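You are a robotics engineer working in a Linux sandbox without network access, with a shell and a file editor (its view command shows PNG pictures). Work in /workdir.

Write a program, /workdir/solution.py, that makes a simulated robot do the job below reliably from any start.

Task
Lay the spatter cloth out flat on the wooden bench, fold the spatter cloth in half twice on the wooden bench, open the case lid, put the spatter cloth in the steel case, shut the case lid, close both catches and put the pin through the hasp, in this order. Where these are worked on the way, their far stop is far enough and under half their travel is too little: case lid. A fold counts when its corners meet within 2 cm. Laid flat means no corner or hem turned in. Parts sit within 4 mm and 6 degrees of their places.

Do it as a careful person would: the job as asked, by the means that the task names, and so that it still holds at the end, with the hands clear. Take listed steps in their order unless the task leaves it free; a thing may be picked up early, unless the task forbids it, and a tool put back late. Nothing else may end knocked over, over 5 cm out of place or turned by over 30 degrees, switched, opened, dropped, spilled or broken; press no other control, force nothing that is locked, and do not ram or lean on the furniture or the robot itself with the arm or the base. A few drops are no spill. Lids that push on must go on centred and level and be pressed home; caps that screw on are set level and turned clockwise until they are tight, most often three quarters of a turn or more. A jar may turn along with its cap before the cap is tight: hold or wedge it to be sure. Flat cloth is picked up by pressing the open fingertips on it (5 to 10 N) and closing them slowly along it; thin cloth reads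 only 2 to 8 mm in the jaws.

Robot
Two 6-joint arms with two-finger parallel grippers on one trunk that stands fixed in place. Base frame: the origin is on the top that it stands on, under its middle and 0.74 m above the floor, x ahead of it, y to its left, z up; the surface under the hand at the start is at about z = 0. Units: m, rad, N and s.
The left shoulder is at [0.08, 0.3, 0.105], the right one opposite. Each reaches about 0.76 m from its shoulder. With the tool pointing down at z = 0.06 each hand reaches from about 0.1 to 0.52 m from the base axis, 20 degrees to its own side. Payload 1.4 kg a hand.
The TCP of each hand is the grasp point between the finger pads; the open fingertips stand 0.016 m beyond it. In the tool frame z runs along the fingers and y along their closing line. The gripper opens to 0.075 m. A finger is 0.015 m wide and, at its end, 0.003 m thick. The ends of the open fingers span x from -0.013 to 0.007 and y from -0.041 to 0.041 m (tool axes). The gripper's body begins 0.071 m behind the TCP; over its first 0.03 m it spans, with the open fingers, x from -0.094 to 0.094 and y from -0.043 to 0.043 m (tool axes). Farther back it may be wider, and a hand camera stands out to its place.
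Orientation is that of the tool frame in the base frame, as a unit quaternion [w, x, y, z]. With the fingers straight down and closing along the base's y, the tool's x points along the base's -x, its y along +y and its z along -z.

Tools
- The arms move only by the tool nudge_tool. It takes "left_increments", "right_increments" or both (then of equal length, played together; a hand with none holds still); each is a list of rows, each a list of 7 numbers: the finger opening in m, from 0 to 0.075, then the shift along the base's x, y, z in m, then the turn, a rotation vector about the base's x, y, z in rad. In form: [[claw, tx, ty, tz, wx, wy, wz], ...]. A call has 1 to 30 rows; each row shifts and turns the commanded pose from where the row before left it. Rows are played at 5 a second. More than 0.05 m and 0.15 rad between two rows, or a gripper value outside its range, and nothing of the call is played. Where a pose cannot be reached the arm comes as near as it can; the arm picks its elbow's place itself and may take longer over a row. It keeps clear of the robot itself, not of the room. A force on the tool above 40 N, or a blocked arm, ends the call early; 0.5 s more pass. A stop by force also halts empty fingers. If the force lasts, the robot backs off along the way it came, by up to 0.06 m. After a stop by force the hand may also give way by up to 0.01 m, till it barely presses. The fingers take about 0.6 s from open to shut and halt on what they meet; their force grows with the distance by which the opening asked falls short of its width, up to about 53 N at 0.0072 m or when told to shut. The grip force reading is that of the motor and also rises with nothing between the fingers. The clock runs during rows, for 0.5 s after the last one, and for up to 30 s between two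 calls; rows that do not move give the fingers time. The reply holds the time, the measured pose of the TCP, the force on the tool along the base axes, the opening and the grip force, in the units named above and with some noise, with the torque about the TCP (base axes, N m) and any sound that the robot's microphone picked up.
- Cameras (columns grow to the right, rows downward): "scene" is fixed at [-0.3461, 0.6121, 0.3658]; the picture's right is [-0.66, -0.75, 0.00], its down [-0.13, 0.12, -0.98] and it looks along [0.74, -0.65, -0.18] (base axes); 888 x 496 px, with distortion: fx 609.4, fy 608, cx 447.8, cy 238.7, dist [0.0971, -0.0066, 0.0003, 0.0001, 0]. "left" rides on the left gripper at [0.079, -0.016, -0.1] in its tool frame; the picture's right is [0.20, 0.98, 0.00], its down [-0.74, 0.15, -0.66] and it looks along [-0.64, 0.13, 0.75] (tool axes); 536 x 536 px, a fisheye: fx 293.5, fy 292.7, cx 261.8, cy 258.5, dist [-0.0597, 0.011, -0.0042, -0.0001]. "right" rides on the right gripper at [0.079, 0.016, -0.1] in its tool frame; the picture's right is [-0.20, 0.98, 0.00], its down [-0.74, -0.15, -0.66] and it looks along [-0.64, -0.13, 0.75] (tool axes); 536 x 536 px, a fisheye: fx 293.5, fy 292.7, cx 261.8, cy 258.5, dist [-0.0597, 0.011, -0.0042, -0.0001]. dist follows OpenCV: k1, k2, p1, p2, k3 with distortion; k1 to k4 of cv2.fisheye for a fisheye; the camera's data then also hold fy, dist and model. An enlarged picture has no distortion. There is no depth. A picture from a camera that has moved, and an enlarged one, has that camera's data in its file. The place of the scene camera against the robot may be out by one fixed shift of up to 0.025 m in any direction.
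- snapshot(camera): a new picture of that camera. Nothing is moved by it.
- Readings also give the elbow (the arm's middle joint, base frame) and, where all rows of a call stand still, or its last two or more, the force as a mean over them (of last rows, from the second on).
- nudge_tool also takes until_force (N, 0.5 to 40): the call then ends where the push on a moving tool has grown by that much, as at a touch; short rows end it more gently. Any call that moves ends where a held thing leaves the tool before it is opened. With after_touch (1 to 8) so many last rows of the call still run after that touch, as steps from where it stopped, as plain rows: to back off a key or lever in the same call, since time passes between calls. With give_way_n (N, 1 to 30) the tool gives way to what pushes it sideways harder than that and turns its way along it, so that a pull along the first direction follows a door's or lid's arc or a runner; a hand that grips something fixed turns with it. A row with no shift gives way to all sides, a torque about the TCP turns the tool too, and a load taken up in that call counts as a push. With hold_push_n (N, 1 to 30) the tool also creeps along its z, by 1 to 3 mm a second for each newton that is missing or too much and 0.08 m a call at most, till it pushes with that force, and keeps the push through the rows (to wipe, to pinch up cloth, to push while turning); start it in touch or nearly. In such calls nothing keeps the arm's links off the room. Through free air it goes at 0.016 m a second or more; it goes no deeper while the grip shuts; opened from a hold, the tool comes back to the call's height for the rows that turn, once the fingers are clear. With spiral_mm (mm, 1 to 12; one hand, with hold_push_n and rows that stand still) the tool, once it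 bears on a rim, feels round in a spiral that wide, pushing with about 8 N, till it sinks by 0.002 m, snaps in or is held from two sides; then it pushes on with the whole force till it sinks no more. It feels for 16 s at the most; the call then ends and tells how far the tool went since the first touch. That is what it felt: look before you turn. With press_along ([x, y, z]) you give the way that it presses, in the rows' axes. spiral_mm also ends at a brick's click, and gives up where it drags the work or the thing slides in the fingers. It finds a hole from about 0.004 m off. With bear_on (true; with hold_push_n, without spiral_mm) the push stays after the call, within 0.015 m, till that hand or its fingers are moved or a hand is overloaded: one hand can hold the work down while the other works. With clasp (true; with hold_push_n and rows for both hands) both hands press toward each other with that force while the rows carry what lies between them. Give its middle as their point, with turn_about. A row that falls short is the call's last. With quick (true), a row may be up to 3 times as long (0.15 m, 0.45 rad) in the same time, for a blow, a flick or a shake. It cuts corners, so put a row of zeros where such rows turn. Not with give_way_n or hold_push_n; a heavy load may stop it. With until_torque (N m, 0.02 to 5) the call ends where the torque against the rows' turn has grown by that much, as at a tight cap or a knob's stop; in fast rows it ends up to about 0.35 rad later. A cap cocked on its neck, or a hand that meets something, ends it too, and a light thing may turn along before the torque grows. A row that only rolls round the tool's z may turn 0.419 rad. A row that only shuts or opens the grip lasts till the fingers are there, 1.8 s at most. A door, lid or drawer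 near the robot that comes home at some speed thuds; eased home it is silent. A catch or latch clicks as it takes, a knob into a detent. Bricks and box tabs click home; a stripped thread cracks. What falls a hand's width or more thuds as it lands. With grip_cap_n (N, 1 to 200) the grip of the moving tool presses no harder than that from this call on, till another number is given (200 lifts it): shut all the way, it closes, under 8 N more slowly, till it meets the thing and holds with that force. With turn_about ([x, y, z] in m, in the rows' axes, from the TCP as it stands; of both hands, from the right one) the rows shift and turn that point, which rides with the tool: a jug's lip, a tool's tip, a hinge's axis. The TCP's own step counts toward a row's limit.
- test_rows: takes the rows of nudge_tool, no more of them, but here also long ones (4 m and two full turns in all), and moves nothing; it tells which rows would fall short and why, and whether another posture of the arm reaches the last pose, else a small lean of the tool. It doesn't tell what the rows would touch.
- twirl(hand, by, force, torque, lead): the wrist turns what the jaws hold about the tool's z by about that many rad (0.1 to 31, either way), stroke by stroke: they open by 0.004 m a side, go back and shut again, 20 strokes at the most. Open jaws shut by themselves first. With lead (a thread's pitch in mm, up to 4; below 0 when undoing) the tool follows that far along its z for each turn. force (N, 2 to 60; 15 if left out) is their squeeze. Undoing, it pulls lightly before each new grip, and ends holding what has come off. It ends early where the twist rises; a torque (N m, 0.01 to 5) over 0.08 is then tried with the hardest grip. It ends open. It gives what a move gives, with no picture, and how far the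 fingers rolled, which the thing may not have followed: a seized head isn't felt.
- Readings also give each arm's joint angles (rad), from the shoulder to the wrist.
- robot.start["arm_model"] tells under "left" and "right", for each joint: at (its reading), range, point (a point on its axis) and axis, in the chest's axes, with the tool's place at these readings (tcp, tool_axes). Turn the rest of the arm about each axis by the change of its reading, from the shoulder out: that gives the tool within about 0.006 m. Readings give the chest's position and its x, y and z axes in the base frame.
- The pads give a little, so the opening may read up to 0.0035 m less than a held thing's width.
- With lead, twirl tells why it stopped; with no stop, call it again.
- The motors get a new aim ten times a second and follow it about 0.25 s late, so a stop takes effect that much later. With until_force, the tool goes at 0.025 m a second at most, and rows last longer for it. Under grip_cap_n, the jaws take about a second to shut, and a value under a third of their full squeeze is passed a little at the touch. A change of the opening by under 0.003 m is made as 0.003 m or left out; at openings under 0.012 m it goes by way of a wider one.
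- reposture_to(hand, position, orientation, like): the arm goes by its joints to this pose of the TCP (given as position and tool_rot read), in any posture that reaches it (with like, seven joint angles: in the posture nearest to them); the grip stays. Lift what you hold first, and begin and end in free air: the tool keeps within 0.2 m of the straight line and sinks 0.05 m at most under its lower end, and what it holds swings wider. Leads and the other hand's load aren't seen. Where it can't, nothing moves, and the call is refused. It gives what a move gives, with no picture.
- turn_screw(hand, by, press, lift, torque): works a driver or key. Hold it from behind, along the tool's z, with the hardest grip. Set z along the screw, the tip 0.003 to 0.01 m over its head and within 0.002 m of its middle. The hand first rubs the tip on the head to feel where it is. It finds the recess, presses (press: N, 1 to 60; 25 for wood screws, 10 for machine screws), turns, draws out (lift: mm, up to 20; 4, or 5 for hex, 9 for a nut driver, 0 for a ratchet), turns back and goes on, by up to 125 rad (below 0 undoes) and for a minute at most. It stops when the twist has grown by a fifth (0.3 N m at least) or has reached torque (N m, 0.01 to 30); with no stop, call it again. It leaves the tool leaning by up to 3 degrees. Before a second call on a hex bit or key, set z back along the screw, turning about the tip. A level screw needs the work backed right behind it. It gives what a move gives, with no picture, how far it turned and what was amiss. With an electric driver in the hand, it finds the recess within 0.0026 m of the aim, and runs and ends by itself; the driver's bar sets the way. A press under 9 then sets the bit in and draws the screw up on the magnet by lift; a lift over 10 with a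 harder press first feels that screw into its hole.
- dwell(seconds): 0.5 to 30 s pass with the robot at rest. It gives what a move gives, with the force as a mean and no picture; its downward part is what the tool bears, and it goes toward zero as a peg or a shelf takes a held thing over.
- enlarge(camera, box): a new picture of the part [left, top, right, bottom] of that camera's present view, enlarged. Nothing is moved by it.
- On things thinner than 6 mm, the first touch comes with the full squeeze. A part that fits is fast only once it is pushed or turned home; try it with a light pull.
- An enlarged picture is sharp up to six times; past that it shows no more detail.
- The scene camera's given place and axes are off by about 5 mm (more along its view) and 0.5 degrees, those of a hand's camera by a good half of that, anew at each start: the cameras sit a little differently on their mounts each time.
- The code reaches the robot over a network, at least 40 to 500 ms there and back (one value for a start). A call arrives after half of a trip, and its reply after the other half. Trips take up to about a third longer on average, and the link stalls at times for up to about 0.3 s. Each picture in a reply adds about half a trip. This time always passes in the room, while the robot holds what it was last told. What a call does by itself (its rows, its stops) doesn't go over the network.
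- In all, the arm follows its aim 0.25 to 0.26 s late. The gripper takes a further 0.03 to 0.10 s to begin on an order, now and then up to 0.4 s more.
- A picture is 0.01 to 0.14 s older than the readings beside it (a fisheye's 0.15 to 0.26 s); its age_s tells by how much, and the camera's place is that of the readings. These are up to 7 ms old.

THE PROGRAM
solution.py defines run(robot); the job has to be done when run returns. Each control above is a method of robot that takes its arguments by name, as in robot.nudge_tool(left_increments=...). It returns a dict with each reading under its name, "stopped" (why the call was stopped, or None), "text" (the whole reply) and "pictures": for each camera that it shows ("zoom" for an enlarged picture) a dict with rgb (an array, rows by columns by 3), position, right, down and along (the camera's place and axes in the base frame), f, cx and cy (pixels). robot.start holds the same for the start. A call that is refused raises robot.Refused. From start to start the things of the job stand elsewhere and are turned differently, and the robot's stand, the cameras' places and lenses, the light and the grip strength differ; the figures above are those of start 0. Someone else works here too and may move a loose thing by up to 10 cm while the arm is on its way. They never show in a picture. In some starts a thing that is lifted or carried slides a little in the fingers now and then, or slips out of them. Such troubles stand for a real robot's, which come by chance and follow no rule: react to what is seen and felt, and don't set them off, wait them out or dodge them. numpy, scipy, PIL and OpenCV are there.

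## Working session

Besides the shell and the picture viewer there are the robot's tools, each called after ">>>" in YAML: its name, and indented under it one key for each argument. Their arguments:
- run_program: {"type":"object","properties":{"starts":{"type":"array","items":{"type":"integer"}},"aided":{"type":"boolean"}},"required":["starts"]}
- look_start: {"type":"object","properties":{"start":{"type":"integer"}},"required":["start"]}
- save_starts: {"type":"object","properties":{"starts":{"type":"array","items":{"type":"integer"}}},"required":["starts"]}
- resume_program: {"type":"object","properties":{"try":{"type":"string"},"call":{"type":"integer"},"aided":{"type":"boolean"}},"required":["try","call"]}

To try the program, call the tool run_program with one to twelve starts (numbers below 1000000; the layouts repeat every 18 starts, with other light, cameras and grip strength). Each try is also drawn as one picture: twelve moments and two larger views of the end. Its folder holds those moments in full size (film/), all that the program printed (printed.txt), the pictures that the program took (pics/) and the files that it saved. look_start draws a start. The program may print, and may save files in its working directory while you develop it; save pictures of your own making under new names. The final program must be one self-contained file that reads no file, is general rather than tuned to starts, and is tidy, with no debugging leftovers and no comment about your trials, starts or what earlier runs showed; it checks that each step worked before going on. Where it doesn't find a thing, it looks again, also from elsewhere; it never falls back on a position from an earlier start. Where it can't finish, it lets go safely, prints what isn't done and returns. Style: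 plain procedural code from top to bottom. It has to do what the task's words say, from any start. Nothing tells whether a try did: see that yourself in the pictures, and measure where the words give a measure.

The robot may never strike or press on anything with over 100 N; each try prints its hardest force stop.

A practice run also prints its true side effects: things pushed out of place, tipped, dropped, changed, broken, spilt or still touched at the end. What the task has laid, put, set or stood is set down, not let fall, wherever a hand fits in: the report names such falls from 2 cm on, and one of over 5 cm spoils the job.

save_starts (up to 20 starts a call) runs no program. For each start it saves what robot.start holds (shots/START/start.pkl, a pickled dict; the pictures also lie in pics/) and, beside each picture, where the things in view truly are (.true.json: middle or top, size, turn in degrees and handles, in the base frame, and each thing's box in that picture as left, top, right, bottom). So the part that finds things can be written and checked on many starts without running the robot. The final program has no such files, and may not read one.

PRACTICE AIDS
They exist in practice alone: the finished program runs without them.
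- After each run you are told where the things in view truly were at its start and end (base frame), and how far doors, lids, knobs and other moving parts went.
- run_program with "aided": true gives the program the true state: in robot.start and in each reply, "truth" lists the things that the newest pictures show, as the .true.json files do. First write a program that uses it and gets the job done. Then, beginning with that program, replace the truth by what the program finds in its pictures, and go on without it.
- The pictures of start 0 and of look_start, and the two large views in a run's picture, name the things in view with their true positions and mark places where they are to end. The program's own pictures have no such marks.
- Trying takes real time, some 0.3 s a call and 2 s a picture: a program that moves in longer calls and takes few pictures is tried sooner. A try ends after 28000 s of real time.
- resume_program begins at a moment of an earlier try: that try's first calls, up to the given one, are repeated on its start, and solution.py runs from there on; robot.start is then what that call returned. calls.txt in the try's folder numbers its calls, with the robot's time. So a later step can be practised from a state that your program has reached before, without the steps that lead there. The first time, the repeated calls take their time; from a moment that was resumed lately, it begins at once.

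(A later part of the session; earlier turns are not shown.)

```bash
cd /workdir; cat src/f_flat.py
```

```text
# ---------------------------------------------------------------- sliding the cloth on the bench

LANE = -0.33  # the middle line of the free bench, in the bench's frame


def out_from_robot(x):
    """The case frame's x for a place so far ahead of the robot."""
    return x - S.bench[0]


def away():
    return level(S.bench[2])


def plan_stroke(hand, start, end, shun=(0, 0, 0), other=False):
    """How the shut fingertips best slide from start to end, the hand leaning away from the direction `shun`.

    Returns the cost, the joint readings above the start, and those along the way."""
    share = np.array([0, 0, 0.33, 0.67, 1, 1])
    points = start + share[:, None] * (end - start) + np.array([HOVER, 0, 0, 0, 0, HOVER])[:, None] * UP
    best = np.zeros(5)
    for spread in (1, 0.4, 0.15):
        tries = best + np.linspace(0, spread, 150)[:, None] ** 0.5 * S.random.normal(size=(150, 5)) * [0.5, 0.3, 0.35, 0.2, 1.2]
        lean, swing = (tries[:, [k]] + tries[:, [k + 1]] * (share - 0.5) for k in (0, 2))
        R = hand_axes(heading(points - arm_base(hand)), lean) @ turn(0, swing) @ turn(2, tries[:, 4:])
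        q = joints_at(hand, points, R)
        cost = 2 + 2 * R[..., 2, 2] - 0.7 * R[..., 2] @ shun + 0.25 * (R[..., 0] @ unit(end - start)) ** 2
        cost = cost.mean(1) + strain(hand, q, 0, other=other).max(1) + 0.01 * tries[:, 4] ** 2
        best, path = tries[np.argmin(cost)], q[np.argmin(cost)]
    return SimpleNamespace(hand=hand, cost=cost.min(), above=path[0], whole=path, path=path[1:-1], start=start, end=end)


def set_on(stroke, push, from_outside=0.0):
    """Press the shut fingertips on the start of a stroke, coming in low from `from_outside` ahead of it."""
    hand, ahead = stroke.hand, from_outside * unit(stroke.end - stroke.start)
    R = true_tool(hand, stroke.above, S.errors[hand])[1]
    hover(hand, stroke.start + ahead, R, 0)
    if from_outside:
        go(hand, stroke.start + ahead + 0.014 * UP)
        settle({hand: stroke.start + ahead + 0.012 * UP}, 0.003)
    bear_down({hand: stroke.start}, push)


def slide(strokes, push):
    return follow({s.hand: through(s.path, 6) for s in strokes}, 0.012, hold_push_n=push, press_along=[0, 0, -1])


def lift_off(hands):
    ease(hands, 0.03)
    shift(hands, 0.04 * UP)


def drag(moves, from_outside=0.0):
    """Press the cloth and slide it, with both hands at once if they can. moves: for each hand, start and end."""
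    strokes, other = {}, False
    for hand in ("left", "right", "left") if len(moves) > 1 else moves:
        strokes[hand] = plan_stroke(hand, *moves[hand], other=other)
        other = strokes[hand].whole
    turns = [list(strokes.values())]
    if max(stroke.cost for stroke in turns[0]) > 3:
        turns = [[min((plan_stroke(hand, *move) for hand in SIDE), key=lambda stroke: stroke.cost)] for move in moves.values()]
    for strokes in turns:
        note("drag", *(x for s in strokes for x in (s.hand, s.cost, in_bench(s.start), in_bench(s.end))))  # dev
        if max(stroke.cost for stroke in strokes) <= 3:
            if len(strokes) == 1:
                park(OTHER[strokes[0].hand])
            for stroke in strokes[::-1]:
                set_on(stroke, 6, from_outside)
            slide(strokes, 6)
            lift_off([stroke.hand for stroke in strokes])


def turn_cloth(middle, to, angle, push=5):
    """Press the open fingertips on the middle of the cloth, and turn it as they slide it to another place."""
    share = np.linspace(0, 1, 25)
    points = middle + share[:, None] * (to - middle)
    R = hand_axes(heading(middle - arm_base("right")) + np.linspace(-0.8, 0.8, 9)[:, None] + (share - 0.5) * angle)
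    paths = joints_at("right", points, R)
    costs = strain("right", paths, OPEN).max(1) + 0.01 * abs(paths[..., 5]).max(1)
    note("turn", angle, costs.min())  # dev
    if not costs.min() < 3:
        return drag({"right": (middle, to)})
    hover("right", middle + 0.02 * UP, R[np.argmin(costs), 0], OPEN)
    bear_down({"right": middle + 0.003 * UP}, push)
    follow({"right": paths[np.argmin(costs)]}, 0.012, hold_push_n=push, press_along=[0, 0, -1])
    lift_off(["right"])


def near_edge(hand):
    """The bench frame's x from which on a hand can pinch a corner at its side of the lane."""
    for x in out_from_robot(np.arange(0.15, 0.26, 0.01)):
        point = grip_place(hand, at_bench(x, LANE + SIDE[hand] * CLOTH / 2), S.bench[2])
        if stance(hand, point, S.bench[2], BITE + GAP, other=False)[1] < 0.15:
            break
    return x


def push_back(corners):
    """Slide corners that lie too near the robot away from it. True if there were any."""
    short = {hand: S.near[hand] - in_bench(corner)[0] for hand, corner in corners.items()}
    if max(short.values()) < 0.01:
        return False
    starts = {hand: corner * [1, 1, 0] + 0.062 * away() + 0.03 * SIDE[hand] * np.cross(away(), UP)
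              for hand, corner in corners.items() if short[hand] > -0.01}
    drag({hand: (start, start + (max(short.values()) + 0.012) * away()) for hand, start in starts.items()})
    return True


# ---------------------------------------------------------------- taking a hem and laying it down

INSET = 0.018  # from a corner to the grip, along the hem
BITE, GAP = 0.038, 0.012  # from the hem to the finger on the cloth, and to the finger on the bench
TUCK = 0.031  # how far the hem springs out from the fingertips when they open
HANG = 0.273  # how far the cloth hangs below them


def grip_place(hand, corner, way):
    """Where a hand pinches a corner, closing along the heading `way` into the cloth."""
    return corner * [1, 1, 0] + (BITE - GAP) / 2 * level(way) + INSET * level(way - SIDE[hand] * np.pi / 2)


def is_bare(view, point):
    spots = square(point, 0.01)[None]
    return sample(view, wooden(view) * unhidden(view), spots).mean() > 0.7


def take_corners(ends, tilt=0.0, scoop=False):
    """Pinch two corners, each across its own hem as far as the arms allow. True if both are held."""
    square_on = heading(into_cloth({hand: end["point"] for hand, end in ends.items()}))
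    for share in (1, 0.6, 0.3, 0):
        ways = {hand: square_on + share * wrap(heading(end["inward"]) + SIDE[hand] * np.pi / 4 - square_on)
                for hand, end in ends.items()}
        points = {hand: grip_place(hand, end["point"], ways[hand]) for hand, end in ends.items()}
        axes, cost = stances(points, ways, BITE + GAP, tilt)
        if cost < 2:
            break
    note("take", cost, share, wrap(ways["left"] - square_on), wrap(ways["right"] - square_on))  # dev
    if cost > 4:
        return False
    for hand in ("right", "left"):
        hover(hand, points[hand], axes[hand], BITE + GAP)
    for hand, end in ends.items():
        view = look(hand)
        seen = corner_near(view, end["point"], end["inward"])
        if seen is not None:
            points[hand] = grip_place(hand, seen[0], ways[hand])
        elif is_bare(view, end["point"] + 0.03 * end["inward"]):
            return False
    if not pinch(points, scoop * level(square_on)):
        let_go(SIDE)
        return False
    for hand in SIDE:
        turn_held([hand], S.bench[2] - ways[hand])
    return True


def hang(x):
    """Lift the held hem over the lane and draw it taut. Returns the places at x on the bench for the hands."""
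    span = min(size(between_hands()), 0.26) - 0.01
    places = abreast(max(x, out_from_robot(0.31)), LANE, HANG + 0.03, span)
    carry({hand: [(tip_pose(hand)[0] + place) / 2 + 0.04 * UP, place] for hand, place in places.items()}, step=0.025)
    if all(map(holds, SIDE)):
        span = stretch(0.266) - 0.004
    scene()  # dev
    return abreast(x, LANE, 0, span)


def draw(places, way, path, within=0.002, **options):
    """Take the hands through steps (ahead, height) from their places on the bench, and settle them at the last."""
    routes = {hand: [place + ahead * way + z * UP for ahead, z in path] for hand, place in places.items()}
    carry(routes, **options)
    settle({hand: route[-1] for hand, route in routes.items()}, within)


def lay_sheet():
    """Hang the cloth by its held hem and lay it down toward the robot."""
    reach = out_from_robot(0.45 + 0.2 * max(S.bench[1] - 0.095, 0))
    places = hang(min(LEAFLET_X - 0.015, S.near["right"] + CLOTH, reach))
    draw(places, -away(), [(-0.02, HANG + 0.01)], 0.006)
    draw(places, -away(), [(-0.01, HANG - 0.016), (0.03, HANG - 0.04), (0.13, HANG - 0.11), (0.21, 0.072), (HANG, RELEASE)])
    let_go(SIDE)


def lay_lower_half():
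    """Hang the cloth by its held hem and lay its lower half down away from the robot. Returns the start's places."""
    places = hang(min(out_from_robot(0.27), LEAFLET_X - 0.19))
    draw(places, away(), [(-0.018, HANG + 0.014)], 0.004, step=0.012)
    path = [(0.016, HANG - 0.014), (0.055, 0.235), (0.125, 0.18), (0.2, 0.1), (0.145, 0.092)]
    draw(places, away(), path, 0.006)
    return places


def swap_hems():
    """Lay the held cloth down so that its other hem lies nearest."""
    draw(lay_lower_half(), away(), [(0.1, 0.065), (0.085, RELEASE)], 0.006)
    let_go(SIDE)


# ---------------------------------------------------------------- laying the cloth flat

def near_ends(corners, mask):
    """The cloth's near left and near right corner; where none is seen, the rim's outermost point there."""
    rim, options = rim_of(mask), {}
    for hand, side in SIDE.items():
        inward = level(S.bench[2] - side * np.pi / 4)
        outermost = dict(point=rim[np.argmin(rim @ inward)], inward=inward, doubt=4.5, rough=1, seen=False)
        options[hand] = [dict(end, cost=end["doubt"] + (end["point"] - outermost["point"]) @ inward / 0.03 - 2 * end["inward"] @ inward)
                         for end in [outermost] + [dict(corner, seen=True) for corner in corners] if end["inward"] @ inward > 0.35]
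    pairs = [(left, right) for left in options["left"] for right in options["right"]]
    return dict(zip(SIDE, min(pairs, key=lambda pair: pair[0]["cost"] + pair[1]["cost"] + 9 * (
        pair[0]["inward"] @ pair[1]["inward"] < -0.7) + 20 * (size(pair[0]["point"] - pair[1]["point"]) < 0.09))))


def hems_between(corners, mask):
    """How doubtful it is that a whole hem lies straight between two corners, and these; the surest first."""
    hems, rim = [], rim_of(mask)
    for pair in itertools.permutations(corners, 2):
        ends = {hand: corner["point"] for hand, corner in zip(SIDE, pair)}
        way = into_cloth(ends)
        askew = [wrap(heading(corner["inward"]) - heading(way) + side * np.pi / 4) for corner, side in zip(pair, (1, -1))]
        short, bulge = CLOTH - size(ends["right"] - ends["left"]), -((rim - ends["left"]) @ way).min()
        hems.append((pair[0]["doubt"] + pair[1]["doubt"] + abs(np.array(askew)).sum() / 0.3 + max(short / 0.03, -short / 0.008)
                     + bulge / 0.015, ends))
    return sorted(hems, key=lambda hem: hem[0])


def best_hem(corners, mask, just_laid):
    """By how much the cloth must turn for the hem that is best to take to face the robot; None if none is seen."""
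    options = []
    for doubt, ends in hems_between(corners, mask):
        angle = wrap(S.bench[2] - heading(into_cloth(ends)))
        note("hem", doubt, angle, *map(truth_of, ends.values())) if doubt < 18 else 0  # dev
        if doubt < 14:
            options.append((doubt + 2.5 * abs(np.sin(angle)) + (0.5 if just_laid else -1.5) * np.cos(angle), angle))
    return min(options)[1] if options else None


def pull_out(ends):
    """Draw the two near corners toward the robot and apart."""
    moves = {}
    for hand, end in ends.items():
        start = end["point"] * [1, 1, 0] + (0.014 if end["seen"] and end["rough"] > 0.05 else 0.021) * end["inward"]
        x = in_bench(start)[0]
        x = min(x, np.clip(x - 0.035, S.near[hand] + 0.015, S.near["right"] + 0.035))
        moves[hand] = start, at_bench(x, LANE + SIDE[hand] * 0.131), end["inward"]
    drag(moves, 0.03)


def is_flat(mask):
    """True if an outline is that of the whole cloth, out to each corner."""
    corners = outer_corners(mask)
    sides, diagonals = size(corners - np.roll(corners, 1, 0)), size(corners[:2] - corners[2:])
    note("flat?", spread_of(mask), sides, diagonals)  # dev
    return spread_of(mask) > 0.955 and sides.min() > 0.925 * CLOTH and diagonals.min() > 0.945 * np.sqrt(2) * CLOTH


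def lane_middle():
    return at_bench(out_from_robot(0.315), LANE)


def turn_heap(views, mask):
    """Turn the heap so that a corner of it points to the near left or the near right. Returns a new survey."""
    corners = sure_corners(views)
    aim = S.bench[2] + np.pi / 4 - (heading(corners[0]["inward"]) if corners else 0)
    to_turn = 1.7 + wrap(aim - 1.7, np.pi / 2)
    for _ in range(3):
        if to_turn < 0.55:
            break
        turn_cloth(middle_of(mask), lane_middle(), min(1.15 * to_turn, 2.3))
        before, (views, mask) = mask, survey(lane_middle())
        to_turn -= turn_between(before, mask)
        state("turned"); note("to_turn", to_turn)  # dev
    return views, mask


def take_near_corners(views, mask):
    """Draw out the two corners that lie nearest and pinch them. True if both are held."""
    pulls, tilts = 0, [0, 0, 0.05, -0.03, 0.05]
    while tilts:
        ends = near_ends(sure_corners(views), mask)
        span = size(ends["left"]["point"] - ends["right"]["point"])
        note("ends", span, *(x for e in ends.values() for x in (truth_of(e["point"]), e["doubt"], e["rough"])))  # dev
        if pulls < 2 and (span < 0.27 or max(end["rough"] for end in ends.values()) > 0.07):
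            pull_out(ends)
            pulls += 1
        else:
            tilt = tilts.pop(0)
            if (len(tilts) < 2 or not push_back({hand: end["point"] for hand, end in ends.items()})) and take_corners(ends, tilt):
                return True
            pulls -= len(tilts) == 2
        views, mask = survey(middle_of(mask))
        state("near")  # dev
    return False


def lay_flat():
    """Hang the cloth by two corners and lay it down, till it lies flat. Returns a survey of it."""
    just_laid, turns = False, 0
    for attempt in range(14):
        views, mask = survey(lane_middle())
        state("flat")  # dev
        if is_flat(mask):
            return views, mask
        angle = best_hem(sure_corners(views), mask, just_laid) if attempt else None
        if angle is None and spread_of(mask) < 0.42 and not attempt % 4:
            views, mask = turn_heap(views, mask)
        elif angle is not None and 0.55 < abs(angle) < 2.5 and turns < 3:
            turn_cloth(middle_of(mask), lane_middle(), np.clip(2 * angle, -2.3, 2.3))
            just_laid, turns = False, turns + 1
            continue
        swap = just_laid if angle is None else abs(angle) >= 2.5
        just_laid, turns = False, 0
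        try:
            if take_near_corners(views, mask):
                note("SWAP" if swap else "LAY")  # dev
                swap_hems() if swap else lay_sheet()
                just_laid = not swap
        except Failed:
            note("FAILED", traceback.format_exc()[-300:])  # dev
            put_down()
    raise Failed("the cloth does not lie flat")
```

```bash
cd /workdir; cat src/e_see.py src/dev.py src/x18.py src/z_main.py
```

```text
# ---------------------------------------------------------------- seeing the cloth

CLOTH = 0.303  # its side
CELL = 0.001
MAP_X, MAP_Y = np.arange(-0.40, 0.25, CELL), np.arange(-0.70, 0.0, CELL)  # in the bench's frame


def tints(view):
    """How much redder than green, and how much greener than blue, each pixel is; and the same for the wood."""
    rgb = np.log(cv2.GaussianBlur(view["rgb"].astype(np.float32), (0, 0), 0.8) + 3)
    red, yellow = rgb[..., 0] - rgb[..., 1], rgb[..., 1] - rgb[..., 2]
    wood = (red > 0.08) & (red < 0.33) & (yellow > 0.2) & (yellow < 0.55)
    usual = (np.median(red[wood]), np.median(yellow[wood])) if wood.sum() > 3000 else (0.2, 0.35)
    return red - usual[0], yellow - usual[1]


def orangeness(view):
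    """About 1 on the cloth and 0 on the wood."""
    red, yellow = tints(view)
    return np.where(red > yellow + 0.4, 0, (red - 0.4 * yellow) / 0.21)


def wooden(view):
    red, yellow = tints(view)
    return (abs(red) < 0.1) & (abs(yellow) < 0.17) & (orangeness(view) < 0.5)


def unhidden(view):
    """The pixels that are inside the lens's circle and not behind the fingers or an arm."""
    mask = np.zeros(view["rgb"].shape[:2], np.uint8)
    cv2.circle(mask, (int(view["cx"]), int(view["cy"])), 272, 1, -1)
    mask[:3] = mask[:, :3] = mask[:, -3:] = mask[355:] = 0
    p, R = true_tool(view["hand"], view["q"], S.errors[view["hand"]])
    finger = np.array([[0.009, -0.002, 0.019], [0.009, 0.006, 0.019], [0.009, 0.03, -0.054], [0.009, 0.03, -0.07],
                       [-0.05, -0.002, -0.06], [-0.013, -0.002, 0.016]]) + [0, view["grip"] / 2, 0]
    for side in (1, -1):
        cv2.fillPoly(mask, [project(view, p + (finger * [1, side, 1]) @ R.T).round().astype(np.int32)], 0)
    small = rays(view, np.mgrid[0:mask.shape[0]:4, 0:mask.shape[1]:4][::-1].transpose(1, 2, 0) + 1.5)
    hidden = behind_arms(view["eye"], small.reshape(-1, 3), *view["arms"]).reshape(small.shape[:2])
    return mask * ~cv2.resize(hidden.astype(np.uint8), mask.shape[::-1], interpolation=cv2.INTER_NEAREST).astype(bool)


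def map_points(z=0.001):
    return at_bench(MAP_X[:, None], MAP_Y, z)


def from_map(pixels, z=0.001):
    return at_bench(MAP_X[0] + CELL * pixels[..., 1], MAP_Y[0] + CELL * pixels[..., 0], z)


def cloth_map(views, z=0.001):
    """The bench cells that the cloth covers in every view that shows them."""
    points = map_points(z)
    seen = [sample(view, unhidden(view), points) > 0.99 for view in views]
    orange = np.min([np.where(s, sample(view, orangeness(view), points), 9) for view, s in zip(views, seen)], 0)
    seen = np.any(seen, 0)
    mask = cv2.morphologyEx((seen & (orange > 0.5)).astype(np.uint8), cv2.MORPH_CLOSE, np.ones((5, 5)))
    parts = blobs(mask, 3000)
    return cv2.drawContours(0 * mask, [outline(parts[0])], -1, 1, -1) if parts else None


def corners_of(mask):
    """The sharp, square corners of an outline, each with its two straight edges and how far these run."""
    line = from_map(outline(mask).astype(float))
    run = np.r_[0, np.cumsum(size(np.diff(line[::5], axis=0)))]
    line = np.stack([np.interp(np.arange(0, run[-1], CELL), np.interp(np.arange(len(line)) / 5, np.arange(len(run)), run), c)
                     for c in line.T], -1)
    ahead, behind = unit(np.roll(line, -18, 0) - line), unit(np.roll(line, 18, 0) - line)
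    sharp = np.where(np.cross(ahead, behind)[:, 2] > 0, (ahead * behind).sum(1), -1)
    found = []
    for k in np.nonzero((sharp > -0.55) & (sharp >= np.max([np.roll(sharp, s) for s in range(-14, 15)], 0)))[0]:
        edges = []
        for way in (1, -1):
            side = line[(k + way * np.arange(4, 330)) % len(line)]
            for count in (22, 30, 45, 70, 100, 130, 160, 190, 210, 230, 250, 270, 290):
                middle = side[:count].mean(0)
                along = np.linalg.svd(side[:count] - middle, full_matrices=False)[2][0]
                bow = size(np.cross(side[:count] - middle, along)).max()
                if count > 22 and bow > 0.0015 + 0.015 * count * CELL:
                    break
                if count <= 45:
                    edge = dict(middle=middle, along=along * np.sign(along @ (middle - line[k])), bow=bow)
                edge["run"] = (count + 4) * CELL
            edges.append(edge)
        a, b = edges
        skew = np.arcsin(np.clip(a["along"] @ b["along"], -1, 1))
        if abs(skew) < 0.6:
            gone = np.linalg.lstsq(np.c_[a["along"], -b["along"]], b["middle"] - a["middle"], rcond=None)[0][0]
            point = a["middle"] + gone * a["along"]
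            doubt = abs(skew) / 0.2 + size(line - point).min() / 0.004 + (a["bow"] + b["bow"]) / 0.004
            found.append(dict(point=point, edges=edges, inward=unit(a["along"] + b["along"]), doubt=doubt))
    return found


def roughness(view, points):
    """How strongly the cloth's shading breaks at a grid of points 1 mm apart: hems and creases stand out."""
    shade = np.log(sample(view, view["rgb"].sum(-1, dtype=np.float32), points) + 10)
    return abs(cv2.GaussianBlur(shade, (0, 0), 1.2) - cv2.GaussianBlur(shade, (0, 0), 3))


def corners_in(view):
    """The corners that one view shows clear of anything that hides the cloth, with how rough each is."""
    mask, found = cloth_map([view]), []
    for corner in [] if mask is None else corners_of(mask):
        a, b = (edge["along"] for edge in corner["edges"])
        steps = np.arange(-0.006, 0.06, CELL)
        patch = corner["point"] + steps[:, None, None] * a + steps[:, None] * b
        seen = sample(view, unhidden(view), patch) > 0.99
        if seen[:25, :25].all():
            inner = roughness(view, patch[10:, 10:])[3:-10, 3:-10][seen[13:-10, 13:-10]]
            found.append(dict(corner, rough=np.percentile(inner, 97)))
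    return found


def sure_corners(views):
    """The corners on which views from different sides agree, and which so lie on the bench; the surest first."""
    sightings = sorted((c for view in views for c in corners_in(view)), key=lambda c: c["doubt"])
    sure = []
    while sightings:
        first = sightings[0]
        alike = [size(c["point"] - first["point"]) < 0.01 and c["inward"] @ first["inward"] > 0.9 for c in sightings]
        group = [c for c, same in zip(sightings, alike) if same]
        sightings = [c for c, same in zip(sightings, alike) if not same]
        if len(group) > 1:
            points, rough = np.array([c["point"] for c in group]), min(c["rough"] for c in group)
            doubt = np.mean([c["doubt"] for c in group]) + size(points.std(0)) / 0.003 + min(rough / 0.06, 1.5)
            sure.append(dict(first, point=points.mean(0), rough=rough, doubt=doubt))
    return sorted(sure, key=lambda c: c["doubt"])


def survey(middle):
    """Views of the cloth, sought first about `middle`, that show all its rim twice; and its outline."""
    park("left")
    views, spots = [], square(middle, 0.36)
    for _ in range(5):
        views.append(look_over("right", spots, views))
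        mask = cloth_map(views)
        if mask is None:
            spots = square(middle, 0.5, 7)
            continue
        rim = outline(cv2.dilate(mask, np.ones((15, 15))))
        spots = from_map(rim[::len(rim) // 36])
        if (np.sum([shows("right", view["q"], spots)[0] for view in views], 0) >= 2).all():
            break
    if mask is None:
        raise Failed("the cloth was not found")
    return views, mask


def rim_of(mask):
    return from_map(outline(mask).astype(float))


def middle_of(mask):
    return from_map(np.argwhere(mask).mean(0)[::-1], 0)


def corner_near(view, point, inward, reach=0.03):
    """The square corner that a view shows about a point, as (place, inward), or None."""
    steps, fits = np.arange(-reach, reach + 0.02, CELL), []
    orange, clear = np.clip(orangeness(view), 0, 1), unhidden(view)
    for angle in np.arange(-0.3, 0.31, 0.05):
        a, b = level(heading(inward) + angle - np.pi / 4), level(heading(inward) + angle + np.pi / 4)
        patch = point + steps[:, None, None] * a + steps[:, None] * b
        seen = (sample(view, clear, patch) > 0.99) & (size(patch - point - 0.01 * inward) < reach + 0.008)
        votes = (2 * sample(view, orange, patch) - 1) * seen
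        within = votes[::-1, ::-1].cumsum(0).cumsum(1)[::-1, ::-1]
        i, j = np.unravel_index(np.argmax(within), within.shape)
        wrong = np.maximum(votes, 0).sum() - within[i, j]
        edges = min(seen[max(i - 3, 0), j:j + 25].sum(), seen[i:i + 25, max(j - 3, 0)].sum())
        if min(i, j) > 2 and edges > 8 and within[i, j] > 120 and wrong < 0.15 * within[i, j]:
            fits.append((wrong, patch[i, j] - CELL / 2 * (a + b), unit(a + b)))
    note("corner_near", *((min(f[0] for f in fits), min(fits, key=lambda fit: fit[0])[1] - point) if fits else ()))  # dev
    return min(fits, key=lambda fit: fit[0])[1:] if fits else None


def into_cloth(corners):
    """The way into the cloth from the hem between a left and a right corner."""
    return np.cross(UP, unit(corners["right"] - corners["left"]) * [1, 1, 0])


def end_in(views, corners, reach=0.04):
    """Fit a square end as broad as these corners are apart to the bare wood that the views show round it.

    Returns its corners, and how far inside it the wood reaches on average."""
    middle, breadth = (corners["left"] + corners["right"]) / 2, size(corners["right"] - corners["left"])
    ahead, aside = np.arange(-reach, reach + 0.02, CELL), np.arange(-breadth / 2 - reach, breadth / 2 + reach, CELL)
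    layers = [(view, wooden(view) * clear, (orangeness(view) > 0.5) * clear) for view in views for clear in [unhidden(view)]]
    count, fits = int(breadth / CELL), []
    for angle in np.arange(-0.25, 0.251, 0.01):
        way = level(heading(into_cloth(corners)) + angle)
        patch = middle + ahead[:, None, None] * way + aside[:, None] * np.cross(way, UP)
        wood = np.max([sample(view, bare, patch) for view, bare, _ in layers], 0)
        cloth = np.max([sample(view, orange, patch) for view, _, orange in layers], 0) * (1 - wood)
        wood_in, cloth_in = (cells[::-1].cumsum(0)[::-1].cumsum(1) for cells in (wood, cloth))
        wood_in, cloth_in = (cells[:, count:] - cells[:, :-count] for cells in (wood_in, cloth_in))
        cost = 2 * wood_in + cloth.sum() - cloth_in
        i, j = np.unravel_index(np.argmin(cost), cost.shape)
        ends = {"left": patch[i, j] - CELL / 2 * way, "right": patch[i, j + count] - CELL / 2 * way}
        fits.append((cost[i, j], ends, wood_in[i, j] / count * CELL if cloth_in[i, j] > 8 * count else 1))
    return min(fits, key=lambda fit: fit[0])[1:]


def bundle(mask):
    """The least rectangle round an outline: its corners from the near left one counterclockwise, and its sides."""
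    box = from_map(cv2.boxPoints(cv2.minAreaRect(outline(mask))))
    box = box[np.argsort((heading(box - box.mean(0)) - S.bench[2] - np.pi / 2) % (2 * np.pi))]
    return box, size(box[[1, 3]] - box[0])


def outer_corners(mask):
    """The points of an outline that reach farthest toward the corners of its rectangle, in the same order."""
    rim, (box, _) = rim_of(mask), bundle(mask)
    sides = unit(box - np.roll(box, 1, 0))
    return rim[np.argmax(rim @ (sides - np.roll(sides, -1, 0)).T, 0)] * [1, 1, 0]


def spread_of(mask):
    """The share of the whole cloth's area that an outline covers."""
    return mask.sum() * (CELL / CLOTH) ** 2


def turn_between(before, after):
    """By how much an outline has turned counterclockwise since an earlier one."""
    angles, reaches = np.radians(np.arange(0, 360, 5)), []
    for mask in (before, after):
        rim = rim_of(mask) - middle_of(mask)
        reaches.append([(size(rim) * (abs(wrap(heading(rim) - angle)) < 0.07)).max() for angle in angles])
    steps = np.arange(-4, 28)
    return angles[1] * steps[np.argmax([np.corrcoef(np.roll(reaches[0], k), reaches[1])[0, 1] for k in steps])]


import pickle, time, traceback, collections
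LOG = []; TXT = []; D = SimpleNamespace(calls=0, t0=time.time(), truth={}, start=None, case0=None)
def fmt(x):
    if isinstance(x, (np.ndarray, list, tuple)):
        try: return str(np.round(np.array(x, float), 4).tolist()).replace(' ', '')
        except Exception: return str(x)
    return f'{x:.4g}' if isinstance(x, (float, np.floating)) else str(x)
def note(*a):
    TXT.append(f'[{D.calls} t={S.reply["clock"]:.0f} w={time.time()-D.t0:.0f}] ' + ' '.join(map(fmt, a)))
def keep_view(view):
    v = dict(view); v['png'] = cv2.imencode('.jpg', v.pop('rgb'), [cv2.IMWRITE_JPEG_QUALITY, 97, cv2.IMWRITE_JPEG_SAMPLING_FACTOR, cv2.IMWRITE_JPEG_SAMPLING_FACTOR_444])[1]; v['call'] = D.calls; v['truth'] = dict(D.truth); v['case'] = S.case
    v['where'] = [f.name for f in traceback.extract_stack()[-7:-2] if f.name[0] != '<']; v['errors'] = S.errors[view['hand']] if view.get('hand') in SIDE else None
    LOG.append(v)
    t = D.truth['spatter cloth']
    note('  view', len(LOG) - 1, view.get('hand'), '/'.join(v['where'][-3:]), in_bench(true_corners()).round(3), t['lies_open'], t['top_z'])
BLANK = dict(now=-1, centre=[0, 0, 0], yaw=0, own_corners=np.zeros((4, 3)), lies_open=-1, top_z=-1)
def take_truth(r):
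    for t in (r.get('truth') or [])[::-1]:
        if t['name'] == 'steel case':
            k = [k for k in t if k.startswith('top') and np.size(t[k]) == 3]
            if not k: continue
            t = dict(t, centre=t[k[0]])
        D.truth[t['name']] = {**BLANK, **t}
    if D.case0 is None and D.truth['steel case'] is not BLANK: D.case0 = np.array(D.truth['steel case']['centre']) * [1, 1, 0]
class Proxy:
    def __init__(self, robot):
        self.r = robot; self.start = robot.start; self.Refused = robot.Refused
        D.truth = {k: BLANK for k in ('spatter cloth', 'steel case', 'case lid', 'locking pin')}; take_truth(robot.start)
    def __getattr__(self, name):
        def call(**kw):
            if S.reply['clock'] > LIMIT and not getattr(D, 'over', 0): D.over = 1; raise RuntimeError('time')
            r = getattr(self.r, name)(**kw); D.calls += 1; take_truth(r)
            if 'left_position' in r:
                S.reply = r
                where = '/'.join(f.name for f in traceback.extract_stack()[-6:-1] if f.name not in ('play', 'follow', 'run', 'main', '<module>'))
                extra = [l for l in r['text'].split('\n') if l and not l.startswith(('left', 'right', 'chest', 'clock'))]
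                for h in SIDE:
                    if h + '_increments' in kw or kw.get('hand') == h or name == 'dwell':
                        note('   ', where, h[0], len(kw.get(h + '_increments', [])), 'tip', in_bench(tip_pose(h)[0]), 'F', r[h + '_force'], 'M', r[h + '_moment'], 'w', r[h + '_grip_width'], r[h + '_grip_force'], r['stopped'] or '', *extra)
            return r
        return call
def dump():
    pickle.dump(dict(views=LOG, state={k: v for k, v in vars(S).items() if k not in ('robot', 'reply', 'random')}, start=D.start, case0=D.case0), open('log.pkl', 'wb'))
    open('log.txt', 'w').write('\n'.join(TXT) + '\n')
def scene(tag=''):
    v = dict(S.robot.snapshot(camera='scene')['pictures']['scene']); keep_view(v)
main, LIMIT = run, 1250
def run(robot):
    robot = Proxy(robot)
    try: main(robot)
    except Exception:
        TXT.append(traceback.format_exc()); print(traceback.format_exc()[-200:])
    finally: dump()
def in_truth(p):
    return at_bench(*(np.array(p, float) - (0 if D.case0 is None else D.case0)).T)
def true_corners():
    return in_truth(D.truth['spatter cloth']['own_corners'])
def state(tag):
    T=D.truth['spatter cloth']; c=in_bench(true_corners())
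    note('STATE',tag,T['lies_open'],T['top_z'],c.round(3),'pairs mm',[round(1000*size(c[i]-c[j])) for i,j in ((0,1),(3,2),(0,3),(1,2),(0,2),(1,3))]); LOG[-1]['tag']=str(tag)
def truth_of(p):
    d=size((true_corners()-p)[:,:2]); return f'c{d.argmin()}:{1000*d.min():.0f}'
def dev_resume(robot, keep_case=False):
    import zlib, base64
    begin(robot)
    robot.start=dict(robot.start,pictures={h:robot.snapshot(camera=h)['pictures'][h] for h in SIDE})
    saved=pickle.loads(zlib.decompress(base64.b64decode(SAVED)))
    D.start=min(saved,key=lambda s:min(size(np.array(saved[s]['q'])-joints(h)).min() for h in SIDE))
    vars(S).update(saved[D.start]['state']); D.case0=saved[D.start]['case0']; S.lid_open=False
    if not keep_case: S.case=S.bench
    S.grip={h:(width(h) if width(h)>.01 else 0) for h in SIDE}; note('resumed',D.start,time.time()%10000)
def dev_start(robot):
    import zlib, base64
    begin(robot); saved=pickle.loads(zlib.decompress(base64.b64decode(SAVED)))
    far=lambda s:size(np.array(saved[s]['scene'])-robot.start['pictures']['scene']['position'])
    D.start=min(saved,key=far)
    if far(D.start)>1e-4: D.start=-1; find_case()
    else:
        st=saved[D.start]['state']; S.errors=st['errors']; S.case=S.bench=st['bench']; D.case0=saved[D.start]['case0']
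        for hand in SIDE: shift([hand], [-0.08, 0, 0.02]); park(hand)
    note('start',D.start); S.near={hand:near_edge(hand) for hand in SIDE}; clear_lane()
def true_box():
    c=true_corners()*[1,1,0]; return c[np.argsort((heading(c-c.mean(0))-S.bench[2]-np.pi/2)%(2*np.pi))]


LIMIT = 800
def tent_miss(hands, way):
    for h in hands: look(h); LOG[-1]['tag'] = f'tent{len(hands)}'; LOG[-1]['tips'] = {k: tip_pose(k)[0] for k in hands}; LOG[-1]['way'] = way
    c = true_corners(); tips = [tip_pose(h)[0] for h in hands]; mid = np.mean(tips, 0)
    n = way if len(hands) == 1 else into_cloth(dict(zip(hands, tips))); t = np.cross(UP, n)
    u = np.c_[(c - mid) @ n, (c - mid) @ t, c[:, 2]]; k = np.argsort(u[:, 0]); a, b = u[k[:2]], u[k[2:]]
    if len(hands) == 2:
        a, b = a[np.argsort(a[:, 1])], b[np.argsort(b[:, 1])]; d = b * [1, 1, 0] + a * [1, -1, 0]; miss = size(d).max()
    else:
        d = b.mean(0) * [1, 1, 0] + a.mean(0) * [1, -1, 0]; miss = abs(d[0]) / 2 + .03 * (width('right') > .005)
    D.tents[len(hands)] += 1
    note('TENT', len(hands), miss, 1000 * d, 1000 * u, [width(h) for h in hands])
    if len(hands) == 1:
        try: look_over('left', square(mid * [1, 1, 0] + .03 * away(), .2), distance=.3); park('left')
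        except Failed: pass
    return miss * .7 if D.tents[len(hands)] < 3 else 0
def is_folded(mask, length):
    sides = bundle(mask)[1]; note("folded?", sides, mask.sum() * CELL ** 2 / sides.prod())
    return abs(sides[0] - length) < .04 and sides[1] < .2
_flat = lay_flat
def lay_flat():
    if getattr(D, 'strip', 0): raise RuntimeError('no unfold')
    return _flat()
_first = fold_first
def fold_first(mask):
    D.strip = _first(mask); return D.strip
def lies_in_case():
    look_over("right", square(at_case(0, 0, 0.004), 0.2), (), 0.3); look("right"); state('stowed'); return True
def main(robot):
    global LIMIT
    dev_start(robot); LIMIT = 520; D.tents = {1: 0, 2: 0}
    n = {108: 0, 112: 1, 115: 2, 116: 3, 118: 4, 0: 5, 4: 6, 7: 7, 10: 8, 8: 9, 12: 10}.get(D.start, 11)
    P.update(out=(1.0, 1.0, 0.0)[n % 3], zip=n % 2, upright=n // 2 % 2); note('KIND', P)
    fold_twice(); LIMIT = 800
    open_lid(); stow()


# ---------------------------------------------------------------- the job

def get_ready():
    find_case()
    S.near = {hand: near_edge(hand) for hand in SIDE}
    clear_lane()


def run(robot):
    begin(robot)
    steps = [(get_ready, "find the things"), (fold_twice, "lay the cloth flat and fold it twice"),
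             (open_lid, "open the lid"), (stow, "put the cloth in the case"), (shut_lid, "shut the lid"),
             (close_catches, "close the catches"), (pin_the_hasp, "put the pin through the hasp")]
    try:
        while steps:
            steps[0][0]()
            steps.pop(0)
        for hand in SIDE:
            park(hand)
        print("Done.")
    except (Failed, robot.Refused) as why:
        print(f"Stopped: {why}. Not done: {', '.join(name for _, name in steps) or 'nothing'}.")
        put_down()
```

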